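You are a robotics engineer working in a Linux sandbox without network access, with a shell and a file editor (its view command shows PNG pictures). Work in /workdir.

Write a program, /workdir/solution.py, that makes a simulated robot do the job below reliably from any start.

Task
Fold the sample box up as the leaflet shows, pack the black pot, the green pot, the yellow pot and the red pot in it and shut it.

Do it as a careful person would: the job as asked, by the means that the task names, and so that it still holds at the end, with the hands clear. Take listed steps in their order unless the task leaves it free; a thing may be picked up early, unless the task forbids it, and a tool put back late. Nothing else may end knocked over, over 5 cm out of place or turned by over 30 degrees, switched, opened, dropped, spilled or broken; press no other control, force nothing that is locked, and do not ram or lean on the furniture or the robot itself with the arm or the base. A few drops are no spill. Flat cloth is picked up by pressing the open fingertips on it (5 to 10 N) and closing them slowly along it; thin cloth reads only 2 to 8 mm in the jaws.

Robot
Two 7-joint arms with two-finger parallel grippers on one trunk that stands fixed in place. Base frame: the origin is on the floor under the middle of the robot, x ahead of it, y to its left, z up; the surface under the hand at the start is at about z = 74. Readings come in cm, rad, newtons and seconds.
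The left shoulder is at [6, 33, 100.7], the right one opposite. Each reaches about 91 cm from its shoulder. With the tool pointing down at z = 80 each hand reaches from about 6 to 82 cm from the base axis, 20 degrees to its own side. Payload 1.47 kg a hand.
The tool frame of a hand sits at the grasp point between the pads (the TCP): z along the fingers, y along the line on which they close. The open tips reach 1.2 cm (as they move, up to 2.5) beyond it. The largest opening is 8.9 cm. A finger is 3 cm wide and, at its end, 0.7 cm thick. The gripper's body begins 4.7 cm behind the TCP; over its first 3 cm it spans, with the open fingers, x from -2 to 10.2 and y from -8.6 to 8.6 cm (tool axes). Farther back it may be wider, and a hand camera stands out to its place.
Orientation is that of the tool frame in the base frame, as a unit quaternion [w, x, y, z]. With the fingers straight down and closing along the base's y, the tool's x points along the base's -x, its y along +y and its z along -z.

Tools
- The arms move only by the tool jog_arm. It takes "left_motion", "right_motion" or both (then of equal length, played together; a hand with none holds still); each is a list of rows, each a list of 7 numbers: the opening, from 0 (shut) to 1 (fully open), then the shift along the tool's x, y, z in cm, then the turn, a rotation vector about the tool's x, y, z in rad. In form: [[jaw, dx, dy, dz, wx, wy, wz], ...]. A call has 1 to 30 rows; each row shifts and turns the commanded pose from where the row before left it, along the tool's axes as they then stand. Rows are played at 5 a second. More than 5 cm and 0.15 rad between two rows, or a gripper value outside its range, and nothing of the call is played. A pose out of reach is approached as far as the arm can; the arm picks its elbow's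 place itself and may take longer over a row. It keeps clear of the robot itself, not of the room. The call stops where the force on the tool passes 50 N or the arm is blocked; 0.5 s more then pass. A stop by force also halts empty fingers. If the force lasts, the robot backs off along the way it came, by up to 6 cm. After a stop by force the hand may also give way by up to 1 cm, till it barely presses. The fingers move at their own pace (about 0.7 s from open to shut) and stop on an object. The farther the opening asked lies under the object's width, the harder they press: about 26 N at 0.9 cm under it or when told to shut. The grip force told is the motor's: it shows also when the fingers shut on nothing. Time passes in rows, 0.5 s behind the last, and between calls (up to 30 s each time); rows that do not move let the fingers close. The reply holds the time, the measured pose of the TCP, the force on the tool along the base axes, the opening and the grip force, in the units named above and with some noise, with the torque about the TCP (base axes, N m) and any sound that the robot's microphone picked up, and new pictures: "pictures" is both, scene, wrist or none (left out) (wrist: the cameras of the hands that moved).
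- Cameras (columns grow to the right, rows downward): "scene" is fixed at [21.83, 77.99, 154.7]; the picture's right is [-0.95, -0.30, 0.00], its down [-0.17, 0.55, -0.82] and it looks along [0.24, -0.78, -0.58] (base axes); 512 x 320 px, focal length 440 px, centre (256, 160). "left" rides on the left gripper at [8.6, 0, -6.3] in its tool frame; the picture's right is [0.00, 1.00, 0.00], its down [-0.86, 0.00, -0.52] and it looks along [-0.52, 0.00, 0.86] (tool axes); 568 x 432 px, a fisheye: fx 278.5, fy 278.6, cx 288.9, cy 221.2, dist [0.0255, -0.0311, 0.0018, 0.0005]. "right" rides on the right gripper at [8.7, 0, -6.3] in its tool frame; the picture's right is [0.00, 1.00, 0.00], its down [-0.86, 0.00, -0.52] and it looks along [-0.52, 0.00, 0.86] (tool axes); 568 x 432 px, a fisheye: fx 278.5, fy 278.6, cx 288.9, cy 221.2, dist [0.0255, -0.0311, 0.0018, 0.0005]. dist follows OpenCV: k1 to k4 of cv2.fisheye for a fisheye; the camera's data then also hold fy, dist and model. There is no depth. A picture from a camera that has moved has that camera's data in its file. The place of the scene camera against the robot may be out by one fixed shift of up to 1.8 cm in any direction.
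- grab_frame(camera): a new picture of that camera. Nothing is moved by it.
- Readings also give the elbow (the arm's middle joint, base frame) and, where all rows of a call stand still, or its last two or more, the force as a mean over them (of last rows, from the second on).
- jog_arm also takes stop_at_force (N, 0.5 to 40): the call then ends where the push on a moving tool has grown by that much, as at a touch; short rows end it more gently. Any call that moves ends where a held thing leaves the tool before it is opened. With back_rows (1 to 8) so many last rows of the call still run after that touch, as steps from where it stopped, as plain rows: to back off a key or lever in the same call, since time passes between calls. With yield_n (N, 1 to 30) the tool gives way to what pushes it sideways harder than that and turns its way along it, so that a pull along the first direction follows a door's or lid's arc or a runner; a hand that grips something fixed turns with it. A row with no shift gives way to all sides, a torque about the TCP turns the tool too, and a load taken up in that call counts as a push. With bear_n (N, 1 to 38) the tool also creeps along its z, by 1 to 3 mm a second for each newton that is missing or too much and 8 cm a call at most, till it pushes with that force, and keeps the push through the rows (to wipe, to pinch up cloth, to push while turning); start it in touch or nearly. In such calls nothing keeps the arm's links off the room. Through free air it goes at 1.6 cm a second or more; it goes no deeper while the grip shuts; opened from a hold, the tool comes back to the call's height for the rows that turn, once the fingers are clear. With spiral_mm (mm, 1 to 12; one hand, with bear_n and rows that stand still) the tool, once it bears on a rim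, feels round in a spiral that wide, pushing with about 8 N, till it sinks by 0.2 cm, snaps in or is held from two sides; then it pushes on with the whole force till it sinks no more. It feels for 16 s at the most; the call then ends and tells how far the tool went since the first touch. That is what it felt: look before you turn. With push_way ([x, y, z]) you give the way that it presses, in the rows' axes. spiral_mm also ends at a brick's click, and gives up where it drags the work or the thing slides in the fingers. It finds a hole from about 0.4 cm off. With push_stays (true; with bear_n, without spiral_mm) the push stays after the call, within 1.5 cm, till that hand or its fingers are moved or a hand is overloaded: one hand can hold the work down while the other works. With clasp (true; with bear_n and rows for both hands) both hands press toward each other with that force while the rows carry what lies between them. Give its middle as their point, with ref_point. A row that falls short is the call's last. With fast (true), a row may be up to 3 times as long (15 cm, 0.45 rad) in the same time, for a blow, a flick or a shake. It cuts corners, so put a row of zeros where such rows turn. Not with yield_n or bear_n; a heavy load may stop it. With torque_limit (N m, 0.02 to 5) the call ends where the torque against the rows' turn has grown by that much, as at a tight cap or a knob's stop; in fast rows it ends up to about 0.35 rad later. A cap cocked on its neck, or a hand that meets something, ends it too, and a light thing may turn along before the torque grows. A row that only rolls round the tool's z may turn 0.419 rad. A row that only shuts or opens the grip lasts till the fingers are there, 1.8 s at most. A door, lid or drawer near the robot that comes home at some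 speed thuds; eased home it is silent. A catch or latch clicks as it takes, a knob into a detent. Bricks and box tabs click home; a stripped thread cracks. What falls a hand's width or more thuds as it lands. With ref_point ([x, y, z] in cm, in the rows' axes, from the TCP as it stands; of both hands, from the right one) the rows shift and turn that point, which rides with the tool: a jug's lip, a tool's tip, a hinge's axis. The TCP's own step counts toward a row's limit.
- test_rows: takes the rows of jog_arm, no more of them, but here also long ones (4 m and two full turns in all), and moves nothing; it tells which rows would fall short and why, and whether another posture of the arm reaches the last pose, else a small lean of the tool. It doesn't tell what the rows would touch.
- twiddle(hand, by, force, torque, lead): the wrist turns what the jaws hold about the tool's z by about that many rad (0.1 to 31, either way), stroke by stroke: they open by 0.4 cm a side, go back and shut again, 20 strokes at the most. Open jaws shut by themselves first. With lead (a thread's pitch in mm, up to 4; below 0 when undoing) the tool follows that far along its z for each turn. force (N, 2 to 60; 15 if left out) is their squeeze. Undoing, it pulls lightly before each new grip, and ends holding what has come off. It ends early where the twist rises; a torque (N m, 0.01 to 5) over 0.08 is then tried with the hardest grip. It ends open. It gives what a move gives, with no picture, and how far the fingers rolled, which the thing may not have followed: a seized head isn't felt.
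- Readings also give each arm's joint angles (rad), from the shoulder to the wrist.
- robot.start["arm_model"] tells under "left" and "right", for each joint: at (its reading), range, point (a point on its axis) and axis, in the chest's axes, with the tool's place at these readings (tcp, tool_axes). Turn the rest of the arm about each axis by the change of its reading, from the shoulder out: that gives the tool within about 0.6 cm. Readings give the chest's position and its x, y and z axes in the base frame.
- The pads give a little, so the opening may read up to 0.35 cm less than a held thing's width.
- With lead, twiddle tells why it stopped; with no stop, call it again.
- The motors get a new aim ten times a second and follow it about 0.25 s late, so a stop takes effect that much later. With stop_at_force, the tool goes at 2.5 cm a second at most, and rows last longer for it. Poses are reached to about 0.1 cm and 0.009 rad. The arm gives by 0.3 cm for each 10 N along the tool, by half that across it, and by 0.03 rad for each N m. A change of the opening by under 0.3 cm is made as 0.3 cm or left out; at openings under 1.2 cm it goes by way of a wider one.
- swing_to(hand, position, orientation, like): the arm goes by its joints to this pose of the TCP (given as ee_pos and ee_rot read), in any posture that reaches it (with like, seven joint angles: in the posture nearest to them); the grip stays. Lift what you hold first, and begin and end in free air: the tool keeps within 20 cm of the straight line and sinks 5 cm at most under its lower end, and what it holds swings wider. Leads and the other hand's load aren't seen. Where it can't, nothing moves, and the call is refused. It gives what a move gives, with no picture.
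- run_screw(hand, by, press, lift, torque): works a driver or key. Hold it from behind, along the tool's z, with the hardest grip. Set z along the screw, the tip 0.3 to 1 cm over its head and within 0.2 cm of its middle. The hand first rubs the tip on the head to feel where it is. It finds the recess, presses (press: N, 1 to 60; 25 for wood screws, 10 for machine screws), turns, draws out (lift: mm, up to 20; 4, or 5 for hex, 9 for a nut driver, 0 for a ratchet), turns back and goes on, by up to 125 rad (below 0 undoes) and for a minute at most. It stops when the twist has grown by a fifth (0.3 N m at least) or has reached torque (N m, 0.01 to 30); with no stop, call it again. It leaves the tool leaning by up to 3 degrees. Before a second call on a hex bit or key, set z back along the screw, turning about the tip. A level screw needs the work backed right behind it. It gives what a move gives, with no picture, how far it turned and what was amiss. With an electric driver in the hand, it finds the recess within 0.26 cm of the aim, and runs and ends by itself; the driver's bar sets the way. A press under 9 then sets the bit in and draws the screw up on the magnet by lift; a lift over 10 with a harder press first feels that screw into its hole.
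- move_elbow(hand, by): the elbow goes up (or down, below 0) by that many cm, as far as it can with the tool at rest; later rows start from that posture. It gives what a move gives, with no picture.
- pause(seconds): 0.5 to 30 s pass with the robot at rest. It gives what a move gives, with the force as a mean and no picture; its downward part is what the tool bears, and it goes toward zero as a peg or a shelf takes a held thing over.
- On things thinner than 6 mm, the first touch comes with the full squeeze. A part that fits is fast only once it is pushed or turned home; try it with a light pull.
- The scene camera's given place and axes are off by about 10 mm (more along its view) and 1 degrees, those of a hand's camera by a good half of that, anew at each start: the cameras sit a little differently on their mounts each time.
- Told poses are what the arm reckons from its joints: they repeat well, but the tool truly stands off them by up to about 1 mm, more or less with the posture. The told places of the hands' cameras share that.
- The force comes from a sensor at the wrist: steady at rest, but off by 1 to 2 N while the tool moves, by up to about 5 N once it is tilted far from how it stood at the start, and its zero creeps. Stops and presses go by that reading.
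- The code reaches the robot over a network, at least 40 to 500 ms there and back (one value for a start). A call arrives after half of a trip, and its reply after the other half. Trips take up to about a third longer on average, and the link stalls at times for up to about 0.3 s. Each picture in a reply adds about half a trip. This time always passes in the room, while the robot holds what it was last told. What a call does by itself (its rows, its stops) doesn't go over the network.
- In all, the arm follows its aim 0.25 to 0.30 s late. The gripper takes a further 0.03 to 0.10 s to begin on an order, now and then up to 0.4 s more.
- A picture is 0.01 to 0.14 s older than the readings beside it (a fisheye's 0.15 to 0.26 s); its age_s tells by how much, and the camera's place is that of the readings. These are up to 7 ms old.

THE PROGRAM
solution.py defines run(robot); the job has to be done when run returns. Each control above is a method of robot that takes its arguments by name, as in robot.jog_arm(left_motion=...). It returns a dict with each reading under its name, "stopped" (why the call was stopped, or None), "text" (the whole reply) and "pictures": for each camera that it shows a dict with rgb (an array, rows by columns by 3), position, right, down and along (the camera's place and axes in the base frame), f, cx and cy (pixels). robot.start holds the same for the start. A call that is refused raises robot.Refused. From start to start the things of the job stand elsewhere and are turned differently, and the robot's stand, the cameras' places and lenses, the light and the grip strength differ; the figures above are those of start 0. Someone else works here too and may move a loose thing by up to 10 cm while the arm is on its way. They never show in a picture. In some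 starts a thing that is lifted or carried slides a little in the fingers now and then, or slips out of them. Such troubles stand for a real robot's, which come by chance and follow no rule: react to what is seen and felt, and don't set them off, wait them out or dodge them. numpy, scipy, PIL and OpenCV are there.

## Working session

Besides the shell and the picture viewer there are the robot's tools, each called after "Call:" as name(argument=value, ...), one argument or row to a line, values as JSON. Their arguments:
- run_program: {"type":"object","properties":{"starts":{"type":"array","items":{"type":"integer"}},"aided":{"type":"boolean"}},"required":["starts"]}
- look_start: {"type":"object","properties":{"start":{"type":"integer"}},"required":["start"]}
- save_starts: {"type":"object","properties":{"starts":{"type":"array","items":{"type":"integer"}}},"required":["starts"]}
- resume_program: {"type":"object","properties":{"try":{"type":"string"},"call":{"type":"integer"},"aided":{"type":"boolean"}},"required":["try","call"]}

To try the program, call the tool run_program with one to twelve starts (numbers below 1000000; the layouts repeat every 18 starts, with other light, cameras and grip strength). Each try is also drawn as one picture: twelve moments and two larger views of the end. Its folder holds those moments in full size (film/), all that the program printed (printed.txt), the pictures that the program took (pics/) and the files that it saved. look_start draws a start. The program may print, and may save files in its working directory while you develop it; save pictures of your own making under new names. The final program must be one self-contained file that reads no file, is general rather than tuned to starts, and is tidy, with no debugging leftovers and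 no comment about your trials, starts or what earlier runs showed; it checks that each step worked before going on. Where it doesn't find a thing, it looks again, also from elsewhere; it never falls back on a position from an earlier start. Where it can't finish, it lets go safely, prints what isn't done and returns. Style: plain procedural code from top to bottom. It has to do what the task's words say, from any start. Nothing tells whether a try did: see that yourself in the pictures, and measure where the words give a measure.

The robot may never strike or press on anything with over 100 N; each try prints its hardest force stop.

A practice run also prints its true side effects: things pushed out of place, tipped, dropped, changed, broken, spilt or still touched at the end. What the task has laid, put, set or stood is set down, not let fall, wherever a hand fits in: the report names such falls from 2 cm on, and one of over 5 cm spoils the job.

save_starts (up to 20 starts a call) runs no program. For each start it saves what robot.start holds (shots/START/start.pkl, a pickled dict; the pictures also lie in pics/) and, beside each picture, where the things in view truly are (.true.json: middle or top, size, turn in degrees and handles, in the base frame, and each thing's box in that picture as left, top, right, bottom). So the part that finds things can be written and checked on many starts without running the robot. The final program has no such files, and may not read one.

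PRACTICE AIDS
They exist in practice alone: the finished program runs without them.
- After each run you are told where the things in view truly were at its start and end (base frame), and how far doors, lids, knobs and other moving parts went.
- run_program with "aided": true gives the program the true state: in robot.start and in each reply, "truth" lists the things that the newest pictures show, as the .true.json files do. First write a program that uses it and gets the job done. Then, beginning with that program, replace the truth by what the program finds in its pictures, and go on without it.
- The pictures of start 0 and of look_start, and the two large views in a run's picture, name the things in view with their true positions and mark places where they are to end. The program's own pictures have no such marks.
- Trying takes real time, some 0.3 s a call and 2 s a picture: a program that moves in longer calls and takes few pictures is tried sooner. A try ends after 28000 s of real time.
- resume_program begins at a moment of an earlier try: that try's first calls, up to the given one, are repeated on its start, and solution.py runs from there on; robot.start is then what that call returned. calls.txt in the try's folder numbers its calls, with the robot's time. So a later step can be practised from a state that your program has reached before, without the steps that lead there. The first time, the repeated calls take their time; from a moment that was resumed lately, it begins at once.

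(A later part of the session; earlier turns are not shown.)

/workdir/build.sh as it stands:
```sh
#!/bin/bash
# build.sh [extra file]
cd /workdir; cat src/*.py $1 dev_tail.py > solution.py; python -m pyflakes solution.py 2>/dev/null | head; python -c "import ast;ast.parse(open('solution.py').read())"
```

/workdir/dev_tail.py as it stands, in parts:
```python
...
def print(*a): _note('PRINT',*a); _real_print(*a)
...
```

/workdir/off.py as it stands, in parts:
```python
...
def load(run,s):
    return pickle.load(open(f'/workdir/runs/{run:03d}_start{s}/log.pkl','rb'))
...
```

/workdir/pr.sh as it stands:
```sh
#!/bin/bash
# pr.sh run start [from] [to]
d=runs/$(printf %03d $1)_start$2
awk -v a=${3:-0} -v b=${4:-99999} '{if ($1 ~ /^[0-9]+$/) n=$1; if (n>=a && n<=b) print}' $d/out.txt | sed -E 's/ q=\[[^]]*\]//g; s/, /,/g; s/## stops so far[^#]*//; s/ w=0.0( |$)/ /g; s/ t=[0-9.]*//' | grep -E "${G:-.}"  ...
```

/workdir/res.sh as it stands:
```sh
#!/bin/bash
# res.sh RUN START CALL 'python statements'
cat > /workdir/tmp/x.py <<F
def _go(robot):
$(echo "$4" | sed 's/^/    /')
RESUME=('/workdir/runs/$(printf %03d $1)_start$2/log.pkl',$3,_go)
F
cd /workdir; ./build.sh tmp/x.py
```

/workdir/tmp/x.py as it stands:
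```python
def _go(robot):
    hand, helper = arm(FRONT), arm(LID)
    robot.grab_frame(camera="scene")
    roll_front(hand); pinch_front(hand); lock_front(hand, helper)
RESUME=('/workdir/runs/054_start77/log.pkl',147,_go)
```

```bash
cd /workdir; cat > ctx.sh <<'EOF'
#!/bin/bash
# ctx.sh RUN START pattern before after
f=runs/$(printf %03d $1)_start$2/out.txt
n=$(grep -n "$3" $f | head -1 | cut -d: -f1); sed -n "$((n-${4:-8})),$((n+${5:-2}))p" $f | sed -E 's/ q=\[[^]]*\]//g; s/, /,/g; s/ t=[0-9.]*//; s/ w=0.0( |$)/ /g' | cut -c1-${W:-230}
EOF
chmod +x ctx.sh; ./ctx.sh 57 174 'PRINT shut_lid' 16 24; echo; ./ctx.sh 57 31 'PRINT fold_wing' 12 12
```

```text
332 pack_pots.look_for_pots.snap TRUE sR=89 eRF=90 eLF=90 fw=89 wt=92 iw=88 flap=64 wR=94 wL=93 box=[39.6,-5.9],0.0
   FIT [39.66,-5.94,0.21] 428 1.0 fw=90 wt=90 iw=90 bw=31 flap=63 ns=88 nw=95 nfe=94 nbe=87 fs=88 fw=93 ffe=91 fbe=88 0.7s 
333 look.go_to_lookouts.travel | l tip=[-5.48,20.02,24.02] e=[0.0,0.0,0.0] F=[-0.4,0.6,-0.6] | r tip=[-5.42,-9.97,19.03] e=[0.1,0.0,0.0] F=[0.3,0.3,0.1] 
334 shut_box.look.snap TRUE sL=89 eRF=90 eLF=90 fw=89 wt=92 iw=88 flap=64 wR=94 wL=93 box=[39.6,-5.9],0.0
335 shut_box.look.snap TRUE sL=89 eRF=90 eLF=90 fw=89 wt=92 iw=88 flap=64 wR=94 wL=93 box=[39.6,-5.9],0.0
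   FIT [39.64,-5.89,0.22] 432 0.98 fw=90 wt=90 iw=90 bw=32 lid=-3 flap=66 ns=89 nw=93 nfe=94 nbe=90 fs=89 fw=94 ffe=91 fbe=88 0.7s 
336 shut_lid.bring_lid_over.travel | r tip=[-0.05,-23.44,11.77] e=[-0.1,0.0,0.0] F=[0.6,0.1,1.1] 
337 bring_lid_over.get_behind_lid.travel | l tip=[0.06,33.05,7.58] e=[0.0,-0.0,-0.1] F=[-1.0,0.5,-0.2] 
338 shut_lid.bring_lid_over.move | l tip=[0.06,9.5,19.08] e=[0.1,0.0,0.0] F=[-0.4,1.2,-0.6] 
339 shut_lid.bring_lid_over.move | l tip=[0.07,0.66,9.5] e=[0.1,0.0,0.1] F=[-0.5,0.2,0.8] 
340 shut_lid.bring_lid_over.move | r tip=[0.03,-16.54,12.75] e=[0.0,-0.1,0.0] F=[0.7,0.1,1.2] 
341 shut_lid.tuck_flap.travel | r tip=[0.06,-11.16,12.75] e=[0.1,0.0,0.0] F=[0.6,-0.0,1.2] 
342 shut_lid.tuck_flap.move | r tip=[0.05,-8.71,5.78] e=[0.0,-0.0,0.0] F=[0.9,-1.9,0.9] 
343 shut_lid.tuck_flap.move | l tip=[0.23,-2.51,8.28] e=[0.2,0.0,0.3] F=[-0.7,4.0,3.8] 
344 shut_lid.tuck_flap.move | r tip=[-0.06,-23.48,11.82] e=[-0.1,-0.0,0.1] F=[0.5,-0.0,0.7] 
345 attempt.shut_lid.move | l tip=[0.23,-4.07,8.38] e=[0.2,0.2,2.9] F=[-2.3,3.0,3.0] STOP stopped in row 7 (left hand): the force on the tool passed its limit at 56 N (the readings are from after the 
PRINT shut_lid: a move was stopped (stopped in row 7 (left hand): the force on the tool passed its limit at 56 N (the readings are from after the stop); the commanded pose is now the measured one)
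346 work.attempt.let_go | r tip=[-0.06,-23.47,11.84] e=[-0.0,0.0,0.0] F=[0.5,-0.1,0.7] 
347 work.attempt.let_go | l tip=[0.21,-4.1,10.86] e=[-0.0,-0.0,-0.1] F=[-0.5,0.6,0.1] 
348 look.go_to_lookouts.travel | l tip=[-5.51,19.98,23.81] e=[-0.0,-0.0,-0.2] F=[-0.4,0.8,-0.3] | r tip=[-5.59,-10.04,18.94] e=[-0.1,-0.0,-0.1] F=[0.2,0.3,0.1] 
349 work.look.snap TRUE sL=90 eRF=90 eLF=90 fw=90 wt=93 iw=86 lid=42 flap=66 wR=94 wL=93 box=[39.8,-7.3],0.0
350 work.look.snap TRUE sL=90 eRF=90 eLF=90 fw=90 wt=93 iw=86 lid=42 flap=66 wR=94 wL=93 box=[39.8,-7.3],0.0
   FIT [39.77,-7.27,-0.39] 328 0.99 fw=90 wt=90 iw=90 bw=47 lid=43 flap=69 ns=89 nw=94 nfe=94 nbe=91 fs=90 fw=95 ffe=91 fbe=89 0.6s 
351 bring_lid_over.come_down.travel | r tip=[-0.02,-11.0,9.2] e=[-0.0,-0.0,-0.1] F=[0.6,0.1,1.5] 
352 bring_lid_over.come_down.move | r tip=[-0.04,-10.97,1.79] e=[-0.0,-0.0,-0.1] F=[1.0,-0.2,1.8] 
353 shut_lid.bring_lid_over.move | r tip=[-0.07,-10.22,1.79] e=[-0.1,0.0,-0.1] F=[0.5,-0.3,1.9] 
354 shut_lid.bring_lid_over.travel | l tip=[-0.03,16.6,6.99] e=[-0.0,-0.0,-0.3] F=[-0.4,-0.0,-0.1] 
355 shut_lid.bring_lid_over.travel | l tip=[0.08,16.62,7.34] e=[0.1,-0.0,0.1] F=[-0.8,0.1,0.0] 
356 shut_lid.bring_lid_over.move | l tip=[0.05,0.62,9.48] e=[0.0,-0.0,0.0] F=[-1.2,0.2,0.1] 
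357 shut_lid.bring_lid_over.move | r tip=[-0.02,-16.51,12.63] e=[-0.0,-0.0,-0.1] F=[0.2,0.1,0.7] 
358 shut_lid.tuck_flap.travel | r tip=[-0.02,-11.12,12.66] e=[-0.0,0.1,-0.1] F=[0.5,-0.1,1.0] 
359 shut_lid.tuck_flap.move | r tip=[-0.03,-8.77,5.67] e=[-0.0,-0.1,-0.1] F=[0.8,-1.4,0.8] 
360 shut_lid.tuck_flap.move | l tip=[0.08,-2.47,8.05] e=[0.1,0.1,0.0] F=[-0.9,1.0,1.0] 
361 shut_lid.tuck_flap.move | r tip=[-0.06,-23.61,11.75] e=[-0.1,-0.1,0.0] F=[0.3,-0.3,1.2] 
362 attempt.shut_lid.move | l tip=[0.02,-4.25,5.5] e=[0.0,0.0,0.0] F=[-0.8,0.4,0.3] 
363 attempt.shut_lid.move | l tip=[0.08,-4.27,5.31] e=[0.1,-0.0,0.1] F=[-1.3,0.7,2.4] 
364 attempt.shut_lid.move | l tip=[0.08,-4.28,5.28] e=[0.1,-0.0,0.3] F=[-2.7,2.1,5.3] 
365 attempt.shut_lid.wait
366 attempt.shut_lid.move | l tip=[0.07,-4.3,12.99] e=[0.1,-0.0,0.0] F=[-0.8,0.3,-0.3] 
367 attempt.shut_lid.wait
368 look.go_to_lookouts.travel | l tip=[-5.46,19.97,24.1] e=[0.0,-0.0,0.1] F=[-0.5,0.1,-0.4] | r tip=[-5.55,-10.1,18.98] e=[-0.0,-0.1,-0.0] F=[0.2,0.5,-0.1] 

239 attempt.slide_box.move | l tip=[-8.29,-0.05,2.5] e=[-0.1,0.0,-0.1] F=[0.3,0.6,0.2] w=3.48
240 look_for_pots.go_to_lookouts.travel | l tip=[8.01,-9.94,18.93] e=[0.0,-0.1,-0.1] F=[0.2,1.0,0.8] | r tip=[8.09,19.92,18.93] e=[0.1,0.1,-0.1] F=[-0.1,-0.1,0.0] 
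241 make_room.look_for_pots.snap TRUE sL=89 eRF=90 eLF=90 eLB=90 fw=89 wt=88 iw=91 box=[38.9,6.0],180.0
242 make_room.look_for_pots.snap TRUE sL=89 eRF=90 eLF=90 eLB=90 fw=89 wt=88 iw=91 box=[38.9,6.0],180.0
   FIT [39.02,6.07,-0.03] 372 0.99 fw=91 wt=90 iw=90 ns=89 nfe=93 nbe=89 fs=90 ffe=92 fbe=88 0.4s 
243 hold_down.come_down.travel | l tip=[5.41,21.34,9.02] e=[-0.1,0.0,-0.2] F=[-0.2,0.1,0.2] | r tip=[-11.91,22.89,8.97] e=[0.1,0.1,-0.1] F=[0.5,0.3,-0.3] 
244 hold_down.come_down.travel | l tip=[5.5,21.41,9.26] e=[-0.0,-0.0,0.0] F=[-0.3,0.0,0.2] 
245 hold_down.come_down.move | l tip=[5.46,21.35,1.94] e=[-0.1,0.0,0.0] F=[-0.1,0.2,0.3] | r tip=[-11.9,22.89,2.08] e=[0.1,0.1,-0.1] F=[0.5,0.7,0.1] 
246 hold_down.press.move | l tip=[5.28,21.11,0.55] e=[0.1,-0.2,1.3] F=[-3.2,-3.3,17.1] 
247 hold_down.press.move | l tip=[5.29,21.11,0.5] e=[0.5,-0.6,2.3] F=[-4.7,-5.2,32.4] 
248 lift_edge.feel_edge.move | r tip=[-11.91,22.94,0.25] e=[0.2,0.1,0.2] F=[0.7,4.1,9.8] 
249 lift_edge.feel_edge.move | r tip=[-14.12,22.99,0.02] e=[0.1,0.0,-0.1] F=[0.2,0.4,-0.4] STOP stopped in row 7 (right hand): the force on the tool passed its limit at 50 N (the readings are from after the
PRINT fold_wing: a move was stopped (stopped in row 7 (right hand): the force on the tool passed its limit at 50 N (the readings are from after the stop); the commanded pose is now the measured one)
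250 work.attempt.let_go | r tip=[-14.11,22.93,11.03] e=[0.0,0.1,0.0] F=[0.8,-0.2,-0.3] 
251 work.attempt.let_go | l tip=[5.38,21.15,10.84] e=[0.1,-0.1,-0.2] F=[0.1,-0.1,0.1] 
252 look.go_to_lookouts.travel | l tip=[-5.45,-9.91,18.95] e=[0.1,-0.1,-0.0] F=[0.4,1.0,0.3] | r tip=[-5.43,19.96,18.96] e=[0.1,0.0,-0.0] F=[0.1,0.3,-0.5] 
253 work.look.snap TRUE sR=90 eRF=90 eLF=90 eRB=92 fw=89 wt=88 iw=91 box=[38.9,6.0],180.0
254 work.look.snap TRUE sR=90 eRF=90 eLF=90 eRB=92 fw=89 wt=88 iw=91 box=[38.9,6.0],180.0
   FIT [38.97,6.14,0.01] 429 0.94 fw=91 wt=90 iw=90 ns=89 nfe=93 nbe=89 fs=89 ffe=92 fbe=88 0.4s 
255 hold_down.come_down.travel | l tip=[5.57,21.38,9.06] e=[0.0,-0.0,-0.2] F=[0.3,0.1,0.1] | r tip=[-11.99,23.0,9.05] e=[0.0,-0.0,-0.0] F=[0.1,0.1,0.0] 
256 hold_down.come_down.move | l tip=[5.52,21.36,1.71] e=[-0.0,-0.0,-0.2] F=[-0.1,0.1,0.3] | r tip=[-12.0,23.05,2.15] e=[0.0,-0.1,-0.1] F=[0.2,0.2,-0.2] 
257 hold_down.press.move | l tip=[5.36,21.12,0.54] e=[0.2,-0.2,1.2] F=[-4.7,-5.3,21.5] 
258 hold_down.press.move | l tip=[5.36,21.13,0.5] e=[0.5,-0.5,2.0] F=[-4.2,-3.9,31.0] 
259 hold_down.press.move | l tip=[5.36,21.12,0.49] e=[0.5,-0.6,2.3] F=[-4.5,-4.6,33.6] 
260 lift_edge.feel_edge.move | r tip=[-12.02,22.96,0.29] e=[0.1,0.1,0.2] F=[-1.8,1.8,9.2] 
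```

```bash
cd /workdir; grep -E '^(24[3-9]|26[0-4]) ' runs/057_start31/out.txt | sed -E 's/, /,/g' | cut -c1-330; python - <<'EOF'
import pickle,numpy as np
L=pickle.load(open('runs/057_start31/log.pkl','rb'))
for l in L:
    if l['n'] in (248,249):
        print(l['n'],np.round(l['kw']['right_motion'],2)); print(l['r']['text'])
EOF
```

```text
243 t=623.1 hold_down.come_down.travel | l tip=[5.41,21.34,9.02] e=[-0.1,0.0,-0.2] F=[-0.2,0.1,0.2] w=0.0 q=[0.6,0.5,0.2,1.7,0.3,0.8,0.5] | r tip=[-11.91,22.89,8.97] e=[0.1,0.1,-0.1] F=[0.5,0.3,-0.3] w=0.0 q=[0.0,-0.7,0.7,2.9,0.6,0.9,0.2]
244 t=624.5 hold_down.come_down.travel | l tip=[5.5,21.41,9.26] e=[-0.0,-0.0,0.0] F=[-0.3,0.0,0.2] w=0.0 q=[0.6,0.5,0.2,1.7,0.3,0.8,0.6]
245 t=628.5 hold_down.come_down.move | l tip=[5.46,21.35,1.94] e=[-0.1,0.0,0.0] F=[-0.1,0.2,0.3] w=0.0 q=[0.6,0.7,0.3,1.7,0.4,0.7,0.5] | r tip=[-11.9,22.89,2.08] e=[0.1,0.1,-0.1] F=[0.5,0.7,0.1] w=0.0 q=[-0.0,-0.4,0.9,2.9,0.6,0.5,0.3]
246 t=630.9 hold_down.press.move | l tip=[5.28,21.11,0.55] e=[0.1,-0.2,1.3] F=[-3.2,-3.3,17.1] w=0.0 q=[0.6,0.7,0.2,1.8,0.4,0.6,0.4]
247 t=632.7 hold_down.press.move | l tip=[5.29,21.11,0.5] e=[0.5,-0.6,2.3] F=[-4.7,-5.2,32.4] w=0.0 q=[0.6,0.7,0.3,1.8,0.4,0.6,0.4]
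248 t=634.5 lift_edge.feel_edge.move | r tip=[-11.91,22.94,0.25] e=[0.2,0.1,0.2] F=[0.7,4.1,9.8] w=0.0 q=[-0.1,-0.3,0.9,3.0,0.6,0.4,0.3]
249 t=636.8 lift_edge.feel_edge.move | r tip=[-14.12,22.99,0.02] e=[0.1,0.0,-0.1] F=[0.2,0.4,-0.4] w=0.0 q=[0.0,-0.3,0.8,3.0,0.6,0.4,0.3] STOP stopped in row 7 (right hand): the force on the tool passed its limit at 50 N (the readings are from after the
260 t=659.5 lift_edge.feel_edge.move | r tip=[-12.02,22.96,0.29] e=[0.1,0.1,0.2] F=[-1.8,1.8,9.2] w=0.0 q=[-0.0,-0.3,0.8,3.0,0.5,0.4,0.3]
261 t=662.5 lift_edge.feel_edge.move | r tip=[-14.19,23.06,0.04] e=[0.0,-0.1,-0.1] F=[0.5,0.6,-0.3] w=0.0 q=[0.1,-0.3,0.8,3.0,0.6,0.4,0.3]
262 t=663.9 lift_edge.feel_edge.move | r tip=[-14.13,23.05,0.16] e=[0.1,-0.1,-0.0] F=[-0.0,0.4,-0.2] w=0.0 q=[0.1,-0.3,0.8,3.0,0.6,0.4,0.3]
263 t=665.9 lift_edge.feel_edge.move | r tip=[-13.48,23.02,0.11] e=[-0.5,-0.1,-0.2] F=[-13.8,-1.2,4.1] w=0.0 q=[0.0,-0.3,0.8,3.0,0.5,0.4,0.3]
264 t=667.6 fold_panel.lift_edge.move | r tip=[-13.43,23.08,0.12] e=[-0.9,-0.4,-0.3] F=[-20.6,0.9,3.2] w=0.0 q=[0.0,-0.3,0.8,3.0,0.5,0.5,0.3]
248 [[ 0.    0.    0.    0.85  0.    0.    0.  ]
 [ 0.    0.    0.    0.85  0.    0.    0.  ]
 [ 0.   -0.12  0.08  0.44  0.    0.    0.  ]
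 [ 0.    0.    0.    0.    0.    0.    0.  ]
 [ 0.    0.    0.    0.    0.    0.    0.  ]]
clock: 634.5
left_ee_pos: [44.65, -14.17, 76.78]
left_ee_rot: [0.185, 0.98, -0.006, -0.073]
left_force: [-4.6, 4.9, 32.4]
left_mean force: [-4.56, 5.09, 32.27]
left_moment: [-0.03, -0.29, 0.01]
left_grip_width: 0.0
left_gripper_force: 19.1
left_joint angles: [0.576, 0.67, 0.255, 1.796, 0.398, 0.574, 0.429]
left_elbow: [23.89, 19.8, 120.5]
right_ee_pos: [27.07, -16.86, 76.72]
right_ee_rot: [0.001, 1.0, -0.003, 0.005]
right_force: [0.7, -4.1, 9.8]
right_mean force: [0.58, -4.11, 9.99]
right_moment: [0.04, 0.03, 0.0]
right_grip_width: 0.0
right_gripper_force: 16.8
right_joint angles: [-0.094, -0.29, 0.913, 2.951, 0.562, 0.422, 0.283]
right_elbow: [1.12, -28.41, 129.72]
right joints allow a turn about the tool's z of: [0.698, -3.665]
chest position: [-0.06, 0.02, 100.7]
chest axes: [[1.0, 0.0, 0.0007], [0.0, 1.0, -0.0003], [-0.0007, 0.0003, 1.0]]
249 [[ 0.   -0.5   0.   -0.5   0.    0.    0.  ]
 [ 0.   -0.5   0.   -0.5   0.    0.    0.  ]
 [ 0.   -0.54 -0.04  0.11  0.    0.    0.  ]
 [ 0.   -0.54 -0.04  0.11  0.    0.    0.  ]
 [ 0.    0.    0.    0.76  0.    0.    0.  ]
 [ 0.    0.    0.    0.    0.    0.    0.  ]
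 [ 0.    0.    0.    0.    0.    0.    0.  ]]
clock: 636.8
left_ee_pos: [44.65, -14.13, 76.9]
left_ee_rot: [0.186, 0.98, -0.006, -0.071]
left_force: [-0.5, 1.6, 3.1]
left_mean force: [-4.88, 5.4, 32.72]
left_moment: [0.04, -0.03, 0.0]
left_grip_width: 0.0
left_gripper_force: 18.8
left_joint angles: [0.574, 0.665, 0.257, 1.801, 0.4, 0.571, 0.428]
left_elbow: [23.8, 19.9, 120.6]
right_ee_pos: [24.87, -16.91, 76.49]
right_ee_rot: [0.0, 1.0, -0.003, 0.003]
right_force: [0.2, -0.4, -0.4]
right_mean force: [-0.13, -0.82, 4.28]
right_moment: [0.06, 0.02, 0.01]
right_grip_width: 0.0
right_gripper_force: 17.6
right_joint angles: [0.049, -0.332, 0.85, 3.004, 0.616, 0.431, 0.305]
right_elbow: [-0.39, -29.39, 129.5]
right joints allow a turn about the tool's z of: [0.0, -4.538]
chest position: [-0.01, -0.0, 100.7]
chest axes: [[1.0, 0.0, 0.0001], [0.0, 1.0, 0.0], [-0.0001, 0.0, 1.0]]
stops so far: 1, the hardest at 50 N
stopped in row 7 (right hand): the force on the tool passed its limit at 50 N (the readings are from after the stop); the commanded pose is now the measured one
```

```bash
cd /workdir; ./res.sh 57 174 342 'snap(*HANDS,"scene")
for a in (23,21,19,17,15,14,13):
    move({"left":[on_lid(a,10.5)]},dwell=2); snap("right","scene")'
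```

```text
(no output)
```

```bash
cd /workdir; cat > t17.py <<'EOF'
import pickle,glob,sys,numpy as np
for run in sys.argv[1:]:
  for d in sorted(glob.glob(f'runs/{int(run):03d}_start*')):
    L=pickle.load(open(d+'/log.pkl','rb'))
    out={}
    for l in L:
        for h in ('left','right'):
            q=l['r'].get(h+'_joint angles')
            if q and (h+'_motion') in l['kw'] and q[3]>2.85:
                k=l['tag']
                out.setdefault(k,[]).append((round(q[3],2),np.round(l['r'][h+'_ee_pos']).astype(int).tolist()))
    print(d[5:],np.round(L[-1]['now']['place'],1),'m',L[-1]['now']['mirror'],'edge',L[-1]['now']['edge'])
    for k,v in out.items():
        m=max(v)
        if m[0]>2.93: print('    ',k,len(v),m)
EOF
python t17.py 57 54; python - <<'EOF'
import pickle
s=pickle.load(open('/workdir/shots/0/start.pkl','rb'))
print(s['arm_model']['left']['range'])
EOF
```

```text
057_start174 [39.8 -7.3 -0.4] m 1 edge 24.75
     fold_inward.fold_panel.move 4 (3.07, [33, 21, 77])
     fold_ears.come_down.travel 1 (2.96, [28, -16, 86])
     fold_ears.come_down.move 1 (3.02, [28, -16, 77])
     hold_down.come_down.move 1 (2.96, [27, 17, 79])
     lift_edge.feel_edge.move 6 (3.02, [25, 17, 77])
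     fold_panel.lift_edge.move 6 (3.0, [25, 17, 79])
057_start18 [44.   6.3  1.1] m -1 edge 30.0
057_start21 [39.8  5.9 -0.1] m -1 edge 19.75
     fold_inward.fold_panel.move 4 (3.08, [33, -20, 77])
     fold_ears.come_down.move 1 (2.96, [28, 16, 77])
     hold_down.come_down.move 1 (2.96, [27, -17, 78])
     lift_edge.feel_edge.move 10 (3.02, [25, -17, 76])
     fold_panel.lift_edge.move 6 (3.0, [26, -17, 79])
057_start22 [39.8 -7.7 -3.8] m 1 edge 19.75
     fold_ears.come_down.travel 1 (2.97, [27, -17, 86])
     fold_ears.come_down.move 1 (3.02, [27, -17, 77])
     fold_ears.square_side.move 1 (2.95, [28, -14, 84])
057_start25 [39.4 -9.9 -0.6] m 1 edge 24.75
     fold_inward.fold_panel.move 4 (3.0, [33, 16, 77])
     fold_ears.come_down.travel 1 (2.97, [28, -20, 86])
     fold_ears.come_down.move 1 (3.02, [28, -20, 77])
     fold_ears.square_side.move 1 (2.95, [28, -17, 84])
057_start27 [43.7 -5.8 -0.3] m 1 edge 29.5
057_start31 [39.1  6.3  0.1] m -1 edge 20.25
     fold_inward.fold_panel.move 4 (2.96, [29, -22, 79])
     fold_ears.come_down.travel 1 (2.96, [27, 16, 86])
     fold_ears.come_down.move 1 (3.02, [27, 16, 77])
     fold_ears.square_side.move 1 (2.94, [28, 12, 84])
     hold_down.come_down.move 2 (2.94, [27, -17, 79])
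     lift_edge.feel_edge.move 6 (3.0, [25, -17, 77])
     fold_panel.lift_edge.move 3 (2.98, [25, -17, 79])
057_start33 [39.1 -3.8 -0.3] m 1 edge 24.75
     hold_down.come_down.move 2 (3.0, [27, 19, 79])
     lift_edge.feel_edge.move 3 (3.06, [25, 19, 77])
     fold_panel.lift_edge.move 3 (3.04, [25, 19, 79])
     fold_inward.fold_panel.move 2 (2.98, [32, 23, 77])
057_start37 [38.9 -1.8  0.3] m 1 edge 19.5
     fold_ears.come_down.move 1 (2.94, [27, -12, 77])
     hold_down.come_down.travel 1 (2.97, [27, 21, 86])
     hold_down.come_down.move 1 (3.05, [27, 21, 79])
     lift_edge.feel_edge.move 10 (3.12, [24, 21, 77])
     fold_panel.lift_edge.move 6 (3.1, [25, 21, 80])
     fold_panel.push_up.move 1 (2.96, [29, 25, 79])
     fold_inward.fold_panel.move 2 (3.12, [32, 25, 77])
057_start56 [49.2 -5.9  0.7] m 1 edge 34.75
057_start77 [44.6 -9.8 -0.6] m 1 edge 30.25
057_start96 [43.9  0.5 -0. ] m 1 edge 29.75
     lift_edge.feel_edge.move 3 (3.0, [30, 23, 76])
     fold_panel.lift_edge.move 3 (2.98, [30, 23, 79])
     fold_inward.fold_panel.move 2 (2.96, [37, 27, 77])
054_start116 [48.6 -5.4 -0.1] m 1 edge 34.5
054_start136 [44.1 -5.9  0.4] m 1 edge 29.75
054_start155 [39.  -5.6 -0.4] m 1 edge 24.75
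     fold_ears.come_down.travel 1 (2.97, [27, -16, 86])
     fold_ears.come_down.move 1 (3.03, [27, -16, 77])
     fold_ears.square_side.move 1 (2.95, [28, -12, 84])
     hold_down.come_down.move 1 (2.94, [27, 17, 79])
     lift_edge.feel_edge.move 3 (3.01, [25, 17, 76])
     fold_panel.lift_edge.move 3 (2.99, [25, 17, 79])
     fold_inward.fold_panel.move 2 (2.97, [28, 22, 79])
054_start174 [40.2 -6.8  1.3] m 1 edge 24.75
     fold_inward.fold_panel.move 2 (2.95, [32, -12, 78])
     fold_ears.come_down.travel 1 (2.95, [28, -16, 85])
     fold_ears.come_down.move 1 (3.01, [28, -16, 77])
054_start18 [44.1  6.3  2.1] m -1 edge 30.0
054_start194 [49.1 -5.9 -0.1] m 1 edge 34.75
054_start214 [49.  -7.7 -0.5] m 1 edge 34.75
054_start233 [39.3  5.8  0.6] m -1 edge 25.0
     look_for_pots.go_to_lookouts.travel 2 (3.01, [33, -39, 95])
     fold_ears.come_down.travel 1 (2.95, [27, 16, 86])
     fold_ears.come_down.move 1 (3.0, [27, 16, 78])
     hold_down.come_down.move 1 (2.94, [27, -17, 79])
     lift_edge.feel_edge.move 3 (3.0, [25, -17, 77])
     fold_panel.lift_edge.move 3 (2.98, [26, -17, 79])
     fold_inward.fold_panel.move 2 (2.95, [33, -21, 78])
054_start37 [39.  -2.   0.1] m 1 edge 19.5
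     fold_ears.come_down.move 1 (2.95, [27, -12, 77])
     hold_down.come_down.travel 1 (2.96, [27, 21, 86])
     hold_down.come_down.move 1 (3.04, [27, 21, 79])
     lift_edge.feel_edge.move 11 (3.12, [25, 21, 77])
     fold_panel.lift_edge.move 6 (3.09, [25, 21, 79])
     fold_panel.push_up.move 1 (2.94, [29, 25, 79])
     fold_inward.fold_panel.move 2 (3.11, [32, 25, 77])
054_start56 [49.4 -5.9 -0.7] m 1 edge 34.75
054_start77 [44.6 -6.5  0.9] m 1 edge 30.0
054_start96 [43.8 -0.2 -0.1] m 1 edge 29.75
     lift_edge.feel_edge.move 7 (3.0, [30, 23, 76])
     fold_panel.lift_edge.move 6 (2.98, [30, 23, 79])
[[-3.05433, 3.05433], [-2.02458, 2.05949], [-3.05433, 3.05433], [-0.05236, 3.15905], [-3.05433, 3.05433], [-1.65806, 3.10669], [-3.05433, 3.05433]]
```

Call:
resume_program(
  try="057_start174",
  call=342,
  aided=true,
)

```text
start 174: the program ran to its end; ended at 871 s after 24 calls; force stops 0; side effects: sb box lid is still touched; sb box flap is still touched; picture: runs/058_start174/film.png
truly, at the start (base frame, cm): sample box middle [39.5, -10.8, 74.1], turned -15.0 degrees; black pot middle [61.7, 2.3, 75.2], turned -49.0 degrees; sample box inside top [39.6, -10.6, 74.3], turned -15.0 degrees; green pot middle [59.2, 19.3, 75.2], turned -84.0 degrees; yellow pot middle [63.2, -13.3, 75.2], turned -148.0 degrees; red pot middle [58.0, -23.8, 75.2], turned -73.0 degrees; sample box lid middle [45.2, 10.4, 74.1], turned to 0.0 degrees (shut 90.0, open 0.0); sample box left lid wing middle [35.9, 13.2, 74.1], turned to 0.0 degrees (shut 90.0, open 0.0); sample box lid flap middle [47.8, 20.3, 74.1], turned to 0.0 degrees (shut 90.0, open 0.0); sample box right lid wing middle [54.6, 8.2, 74.1], turned to 0.0 degrees (shut 90.0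, open 0.0); sample box back wall middle [42.4, 0.1, 74.1], turned to -0.0 degrees (shut 90.0, open 0.0); sample box front wall middle [36.6, -21.6, 74.1], turned to -0.0 degrees (shut 90.0, open 0.0); sample box wall top middle [35.9, -24.4, 74.1], turned to -0.0 degrees (shut 90.0, open 0.0); sample box left back ear middle [32.1, 2.8, 74.1], turned to 0.0 degrees (shut 90.0, open 0.0); sample box right front ear middle [46.9, -24.4, 74.1], turned to -0.0 degrees (shut 90.0, open 0.0); sample box inner wall middle [35.1, -27.2, 74.1], turned to -0.0 degrees (shut 90.0, open 0.0)
truly, at the end (base frame, cm): sample box lid flap middle [39.7, -13.0, 81.0], turned to 104.0 degrees (shut 90.0, open 0.0); sample box wall top middle [39.7, -14.3, 79.2], turned to 91.4 degrees (shut 90.0, open 0.0); sample box lid middle [39.6, -5.1, 81.2], turned to 77.8 degrees (shut 90.0, open 0.0); sample box front wall middle [39.7, -14.6, 76.7], turned to 89.4 degrees (shut 90.0, open 0.0); sample box right lid wing middle [47.2, -5.9, 79.3], turned to 93.6 degrees (shut 90.0, open 0.0); sample box left lid wing middle [32.1, -5.9, 79.3], turned to 93.1 degrees (shut 90.0, open 0.0); sample box right side middle [47.8, -5.9, 76.7], turned to 89.3 degrees (shut 90.0, open 0.0); sample box left side middle [31.5, -5.9, 76.7], turned to 89.3 degrees (shut 90.0, open 0.0); sample box back wall middle [39.6, 2.8, 76.7], turned to 88.7 degrees (shut 90.0, open 0.0); sample box leaflet middle [78.1, -0.6, 87.3], turned -90.0 degrees
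truly, parts that move: sample box lid turns from 90 (shut) to 0 (open) degrees: 0 at the start, -0.4 to 77.8 on the way, 77.8 at the end; sample box left lid wing turns from 90 (shut) to 0 (open) degrees: 0 at the start, -0.1 to 161.5 on the way, 93.1 at the end; sample box lid flap turns from 90 (shut) to 0 (open) degrees: 0 at the start, 0 to 117.9 on the way, 104 at the end; sample box right lid wing turns from 90 (shut) to 0 (open) degrees: 0 at the start, 0 to 162.6 on the way, 93.6 at the end; sample box back wall turns from 90 (shut) to 0 (open) degrees: -0 at the start, -0.7 to 90.5 on the way, 88.7 at the end; sample box front wall turns from 90 (shut) to 0 (open) degrees: -0 at the start, -0.2 to 90.6 on the way, 89.4 at the end; sample box wall top turns from 90 (shut) to 0 (open) degrees: -0 at the start, -0 to 94.2 on the way, 91.4 at the end; sample box left back ear turns from 90 (shut) to 0 (open) degrees: 0 at the start, -24.4 to 164.4 on the way, 90.1 at the end
```

```bash
cd /workdir; W=220 ./pr.sh 58 174 | uniq | awk 'NR<=40'; ls runs/058_start174/pics | head -30; cat mont.py
```

```text
343 snap TRUE eRF=90 eLF=90 fw=89 wt=92 iw=88 bw=90 lid=64 flap=96 wR=94 wL=93 box=[39.6,-5.9],0.0
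344 snap TRUE eRF=90 eLF=90 fw=89 wt=92 iw=88 bw=90 lid=64 flap=96 wR=94 wL=93 box=[39.6,-5.9],0.0
345 snap TRUE sR=89 sL=89 eRB=91 eLB=90 fw=89 wt=92 bw=90 lid=64 flap=96 wR=94 wL=93 box=[39.6,-5.9],0.0
346 move | l tip=[0.09,0.52,9.22] e=[0.1,0.0,0.1] F=[-1.2,2.0,2.5] 
347 snap TRUE sR=89 sL=89 eRB=91 eLB=90 fw=89 wt=91 bw=90 lid=66 flap=99 wR=94 wL=93 box=[39.6,-5.9],0.0
348 snap TRUE sR=89 sL=89 eRB=91 eLB=90 fw=89 wt=91 bw=90 lid=66 flap=99 wR=94 wL=93 box=[39.7,-5.9],0.0
349 move | l tip=[0.1,0.35,8.85] e=[0.1,-0.0,0.1] F=[-1.7,2.2,1.7] 
350 snap TRUE sR=89 sL=89 fw=89 wt=91 bw=90 lid=68 flap=102 wR=94 wL=93 box=[39.7,-5.9],0.0
351 snap TRUE sR=89 sL=89 fw=89 wt=91 bw=90 lid=68 flap=102 wR=94 wL=93 box=[39.7,-5.9],0.0
352 move | l tip=[0.11,0.24,8.61] e=[0.1,0.0,0.2] F=[0.4,1.6,2.3] 
353 snap TRUE sR=89 sL=89 fw=89 wt=91 bw=90 lid=70 flap=104 wR=94 wL=93 box=[39.7,-5.9],0.0
354 snap TRUE sR=89 sL=89 fw=89 wt=91 bw=90 lid=70 flap=104 wR=94 wL=93 box=[39.7,-5.9],0.0
355 move | l tip=[0.1,-0.36,8.23] e=[0.1,-0.0,0.0] F=[-1.3,0.9,0.7] 
356 snap TRUE sR=89 sL=89 fw=89 wt=91 bw=90 lid=73 flap=105 wR=94 wL=93 box=[39.7,-5.9],0.0
357 snap TRUE sR=89 sL=89 fw=89 wt=91 bw=90 lid=73 flap=105 wR=94 wL=93 box=[39.7,-5.9],0.0
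358 move | l tip=[0.09,-1.48,8.19] e=[0.1,-0.0,0.1] F=[-0.6,1.7,1.4] 
359 snap TRUE sR=89 sL=89 fw=89 wt=91 bw=89 lid=76 flap=104 wR=94 wL=93 box=[39.7,-5.9],0.0
360 snap TRUE sR=89 sL=89 fw=89 wt=91 bw=89 lid=76 flap=104 wR=94 wL=93 box=[39.7,-5.9],0.0
361 move | l tip=[0.1,-1.99,8.17] e=[0.1,-0.0,0.1] F=[-1.2,1.3,1.3] 
362 snap TRUE sR=89 sL=89 fw=89 wt=91 bw=89 lid=77 flap=104 wR=94 wL=93 box=[39.7,-5.9],0.0
363 snap TRUE sR=89 sL=89 fw=89 wt=91 bw=89 lid=77 flap=104 wR=94 wL=93 box=[39.7,-5.9],0.0
364 move | l tip=[0.16,-2.52,8.17] e=[0.2,0.0,0.1] F=[-0.2,2.2,2.2] 
365 snap TRUE sR=89 sL=89 fw=89 wt=91 bw=89 lid=78 flap=104 wR=94 wL=93
366 snap TRUE sR=89 sL=89 fw=89 wt=91 bw=89 lid=78 flap=104 wR=94 wL=93
392_left.json
392_left.png
393_right.json
393_right.png
394_scene.json
394_scene.png
396_right.json
396_right.png
397_scene.json
397_scene.png
399_right.json
399_right.png
400_scene.json
400_scene.png
402_right.json
402_right.png
403_scene.json
403_scene.png
405_right.json
405_right.png
406_scene.json
406_scene.png
408_right.json
408_right.png
409_scene.json
409_scene.png
411_right.json
411_right.png
412_scene.json
412_scene.png
import sys,glob
from PIL import Image, ImageDraw
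def mont(fs,cols=3,out='tmp/a.png',s=1.,crop=None):
    ims=[Image.open(f).convert('RGB') for f in fs]
    if crop: ims=[i.crop(crop) for i in ims]
    w=int(max(i.width for i in ims)*s);h=int(max(i.height for i in ims)*s)
    W=Image.new('RGB',(w*cols,h*((len(ims)+cols-1)//cols)))
    for j,(im,f) in enumerate(zip(ims,fs)):
        im=im.resize((int(im.width*s),int(im.height*s)),Image.LANCZOS); ImageDraw.Draw(im).text((3,3),f.split('/')[-1][:-4],fill=(255,255,0))
        W.paste(im,((j%cols)*w,(j//cols)*h))
    W.save(out)
if __name__=='__main__':
    d=sorted(glob.glob(f'runs/{int(sys.argv[1]):03d}_*'))[0]
    fs=[f for f in sorted(glob.glob(d+'/pics/*.png')) if not f.split('/')[-1].startswith('000')]
    fs=eval('fs['+sys.argv[2]+']') if ':' in sys.argv[2] else [fs[int(i)] for i in sys.argv[2].split(',')]
    print(len(fs)); mont(fs,int(sys.argv[3]),s=float(sys.argv[4]),crop=eval(sys.argv[5]) if len(sys.argv)>5 else None)
```

```bash
cd /workdir; W=200 ./ctx.sh 57 37 'PRINT fold_side' 24 0; echo; W=260 ./ctx.sh 57 21 'PRINT fold_ears' 14 8
```

```text
114 lift_edge.feel_edge.move | r tip=[-15.63,0.03,0.05] e=[-0.3,0.0,-0.1] F=[0.2,-0.4,0.4] 
115 lift_edge.feel_edge.move | r tip=[-14.61,0.01,0.12] e=[-0.5,-0.1,-0.1] F=[-6.3,-0.9,1.1] 
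116 fold_panel.lift_edge.move | r tip=[-14.58,0.03,0.13] e=[-0.9,-0.2,-0.3] F=[-11.7,-2.0,0.6] 
117 fold_panel.lift_edge.move | r tip=[-12.25,-0.01,3.66] e=[-0.2,0.0,-0.0] F=[-0.0,-0.1,0.3] 
118 fold_panel.lift_edge.move | r tip=[-15.29,-0.04,3.52] e=[-0.2,-0.0,-0.0] F=[-0.0,-0.1,0.1] 
119 lift_edge.feel_edge.move | r tip=[-13.33,-0.03,0.29] e=[-0.1,0.1,0.3] F=[-1.3,-2.1,9.5] 
120 lift_edge.feel_edge.move | r tip=[-15.53,0.01,0.12] e=[-0.2,-0.0,-0.0] F=[-0.2,-0.2,0.3] 
121 lift_edge.feel_edge.move | r tip=[-14.45,0.1,0.11] e=[-0.3,0.0,-0.1] F=[-3.3,-0.3,0.2] 
122 fold_panel.lift_edge.move | r tip=[-14.43,0.09,0.12] e=[-0.9,-0.1,-0.3] F=[-13.8,-0.5,1.0] 
123 fold_panel.lift_edge.move | r tip=[-12.06,-0.0,3.63] e=[-0.1,0.0,-0.0] F=[-0.0,-0.3,0.1] 
124 fold_panel.lift_edge.move | r tip=[-15.12,0.1,3.56] e=[-0.2,0.1,0.0] F=[-0.2,0.1,0.0] 
125 lift_edge.feel_edge.move | r tip=[-13.37,0.02,0.28] e=[-0.1,0.2,0.3] F=[-1.4,-0.7,7.6] 
126 lift_edge.feel_edge.move | r tip=[-15.53,0.07,0.07] e=[-0.2,0.1,-0.1] F=[0.1,-0.3,0.4] 
127 lift_edge.feel_edge.move | r tip=[-14.36,0.15,0.11] e=[-0.2,0.1,-0.1] F=[-2.6,0.4,0.3] 
128 lift_edge.feel_edge.move | r tip=[-15.56,0.01,0.06] e=[-0.2,-0.0,-0.0] F=[0.1,0.2,0.3] 
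129 lift_edge.feel_edge.move | r tip=[-14.36,0.15,0.1] e=[-0.2,0.1,-0.1] F=[-2.0,0.0,0.3] 
130 lift_edge.feel_edge.move | r tip=[-15.6,0.05,0.03] e=[-0.2,0.0,-0.0] F=[-0.1,-0.2,0.5] 
131 lift_edge.feel_edge.move | r tip=[-15.6,0.05,0.03] e=[-0.2,0.0,-0.1] F=[-0.0,-0.1,0.4] 
132 lift_edge.feel_edge.move | r tip=[-14.35,0.15,0.19] e=[-0.2,0.1,-0.0] F=[-0.9,0.3,0.4] 
133 lift_edge.feel_edge.move | r tip=[-15.57,0.08,0.01] e=[-0.2,0.1,-0.0] F=[0.1,-0.3,-0.1] 
134 lift_edge.feel_edge.move | r tip=[-15.6,0.06,0.16] e=[-0.2,0.0,0.0] F=[0.1,-0.0,0.1] 
135 lift_edge.feel_edge.move | r tip=[-14.36,0.08,0.13] e=[-0.2,-0.0,-0.1] F=[-2.6,-0.8,0.4] 
136 lift_edge.feel_edge.move | r tip=[-15.55,0.08,0.09] e=[-0.2,0.1,0.0] F=[0.1,-0.0,0.4] 
137 lift_edge.feel_edge.move | r tip=[-14.35,0.16,0.13] e=[-0.2,0.1,-0.0] F=[-0.7,-0.4,0.1] 
PRINT fold_side: the panel's edge was not felt

111 attempt.fold_ears.move | r tip=[-5.01,10.42,7.5] e=[0.0,-0.0,0.1] F=[0.4,-0.4,-0.4] 
112 fold_ears.square_side.move | r tip=[-11.0,5.93,7.59] e=[-0.0,0.1,0.1] F=[0.5,-0.2,0.0] 
113 fold_ears.square_side.move | r tip=[11.01,6.01,7.58] e=[-0.0,-0.0,0.1] F=[-0.2,-0.2,-0.1] 
114 look.go_to_lookouts.travel | l tip=[-5.56,-9.91,18.92] e=[-0.1,-0.1,-0.1] F=[0.4,0.0,-0.5] | r tip=[-5.51,20.01,19.06] e=[-0.0,-0.0,0.1] F=[0.4,0.1,-0.2] 
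115 work.look.snap TRUE sR=86 eRF=-8 eLF=-10 eRB=92 box=[39.6,5.8],-180.0
116 work.look.snap TRUE sR=86 eRF=-8 eLF=-10 eRB=92 box=[39.6,5.8],-180.0
   FIT [39.5,5.86,0.05] 508 0.99 ns=86 nfe=-8 nbe=91 fs=86 ffe=-10 fbe=89 0.5s 
117 hold_down.come_down.travel | r tip=[0.04,2.6,9.16] e=[0.0,-0.0,-0.0] F=[0.2,0.1,-0.4] 
118 hold_down.come_down.move | r tip=[0.04,2.52,2.01] e=[0.0,0.1,-0.0] F=[0.3,0.1,-0.2] 
119 hold_down.press.move | r tip=[-0.19,2.67,0.77] e=[0.1,0.2,0.7] F=[-4.7,1.8,15.9] 
120 hold_down.press.move | r tip=[-0.19,2.67,0.75] e=[0.3,0.3,1.2] F=[-3.3,0.1,25.2] 
121 hold_down.press.move | r tip=[-0.18,2.67,0.75] e=[0.4,0.4,1.4] F=[-4.9,1.2,30.1] 
122 fold_ears.come_down.travel | l tip=[11.75,-9.71,9.0] e=[-0.1,-0.1,-0.1] F=[0.5,0.1,0.0] 
123 fold_ears.come_down.move | l tip=[11.75,-9.66,2.53] e=[-0.1,-0.1,1.6] F=[0.1,0.2,0.9] STOP stopped in row 16 (left hand): the force on the tool changed by as much as was asked; the commanded pose now l
PRINT fold_ears: a move was stopped (stopped in row 16 (left hand): the force on the tool changed by as much as was asked; the commanded pose now lies on the row's line,as far along as the tool got)
124 work.attempt.let_go | l tip=[11.78,-9.7,11.02] e=[0.0,0.0,0.0] F=[1.1,0.3,-0.2] 
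125 work.attempt.let_go | r tip=[-0.09,2.72,10.88] e=[0.1,0.0,-0.1] F=[0.1,0.0,-0.4] 
126 look.go_to_lookouts.travel | l tip=[-5.48,-10.07,18.95] e=[0.0,0.1,-0.1] F=[0.6,-0.1,-0.4] | r tip=[-5.48,19.99,18.93] e=[0.0,0.0,-0.1] F=[0.2,0.0,-0.2] 
127 work.look.snap TRUE sR=86 eRF=-8 eLF=-10 eRB=92 box=[39.6,5.8],-180.0
128 work.look.snap TRUE sR=86 eRF=-8 eLF=-10 eRB=92 box=[39.6,5.8],-180.0
   FIT [39.53,5.85,0.05] 513 1.0 ns=86 nfe=-7 nbe=93 fs=86 ffe=-10 fbe=90 0.6s 
129 look_for_pots.go_to_lookouts.travel | l tip=[8.02,-10.06,18.95] e=[0.0,0.1,-0.1] F=[0.8,0.1,-0.7] | r tip=[8.06,19.91,18.9] e=[0.1,0.1,-0.1] F=[0.2,0.1,-0.1] 
130 go_to_lookouts.straighten.swing | r tip=[7.98,19.99,18.95] e=[-0.0,0.0,-0.1] F=[0.3,0.1,-0.1] 
```

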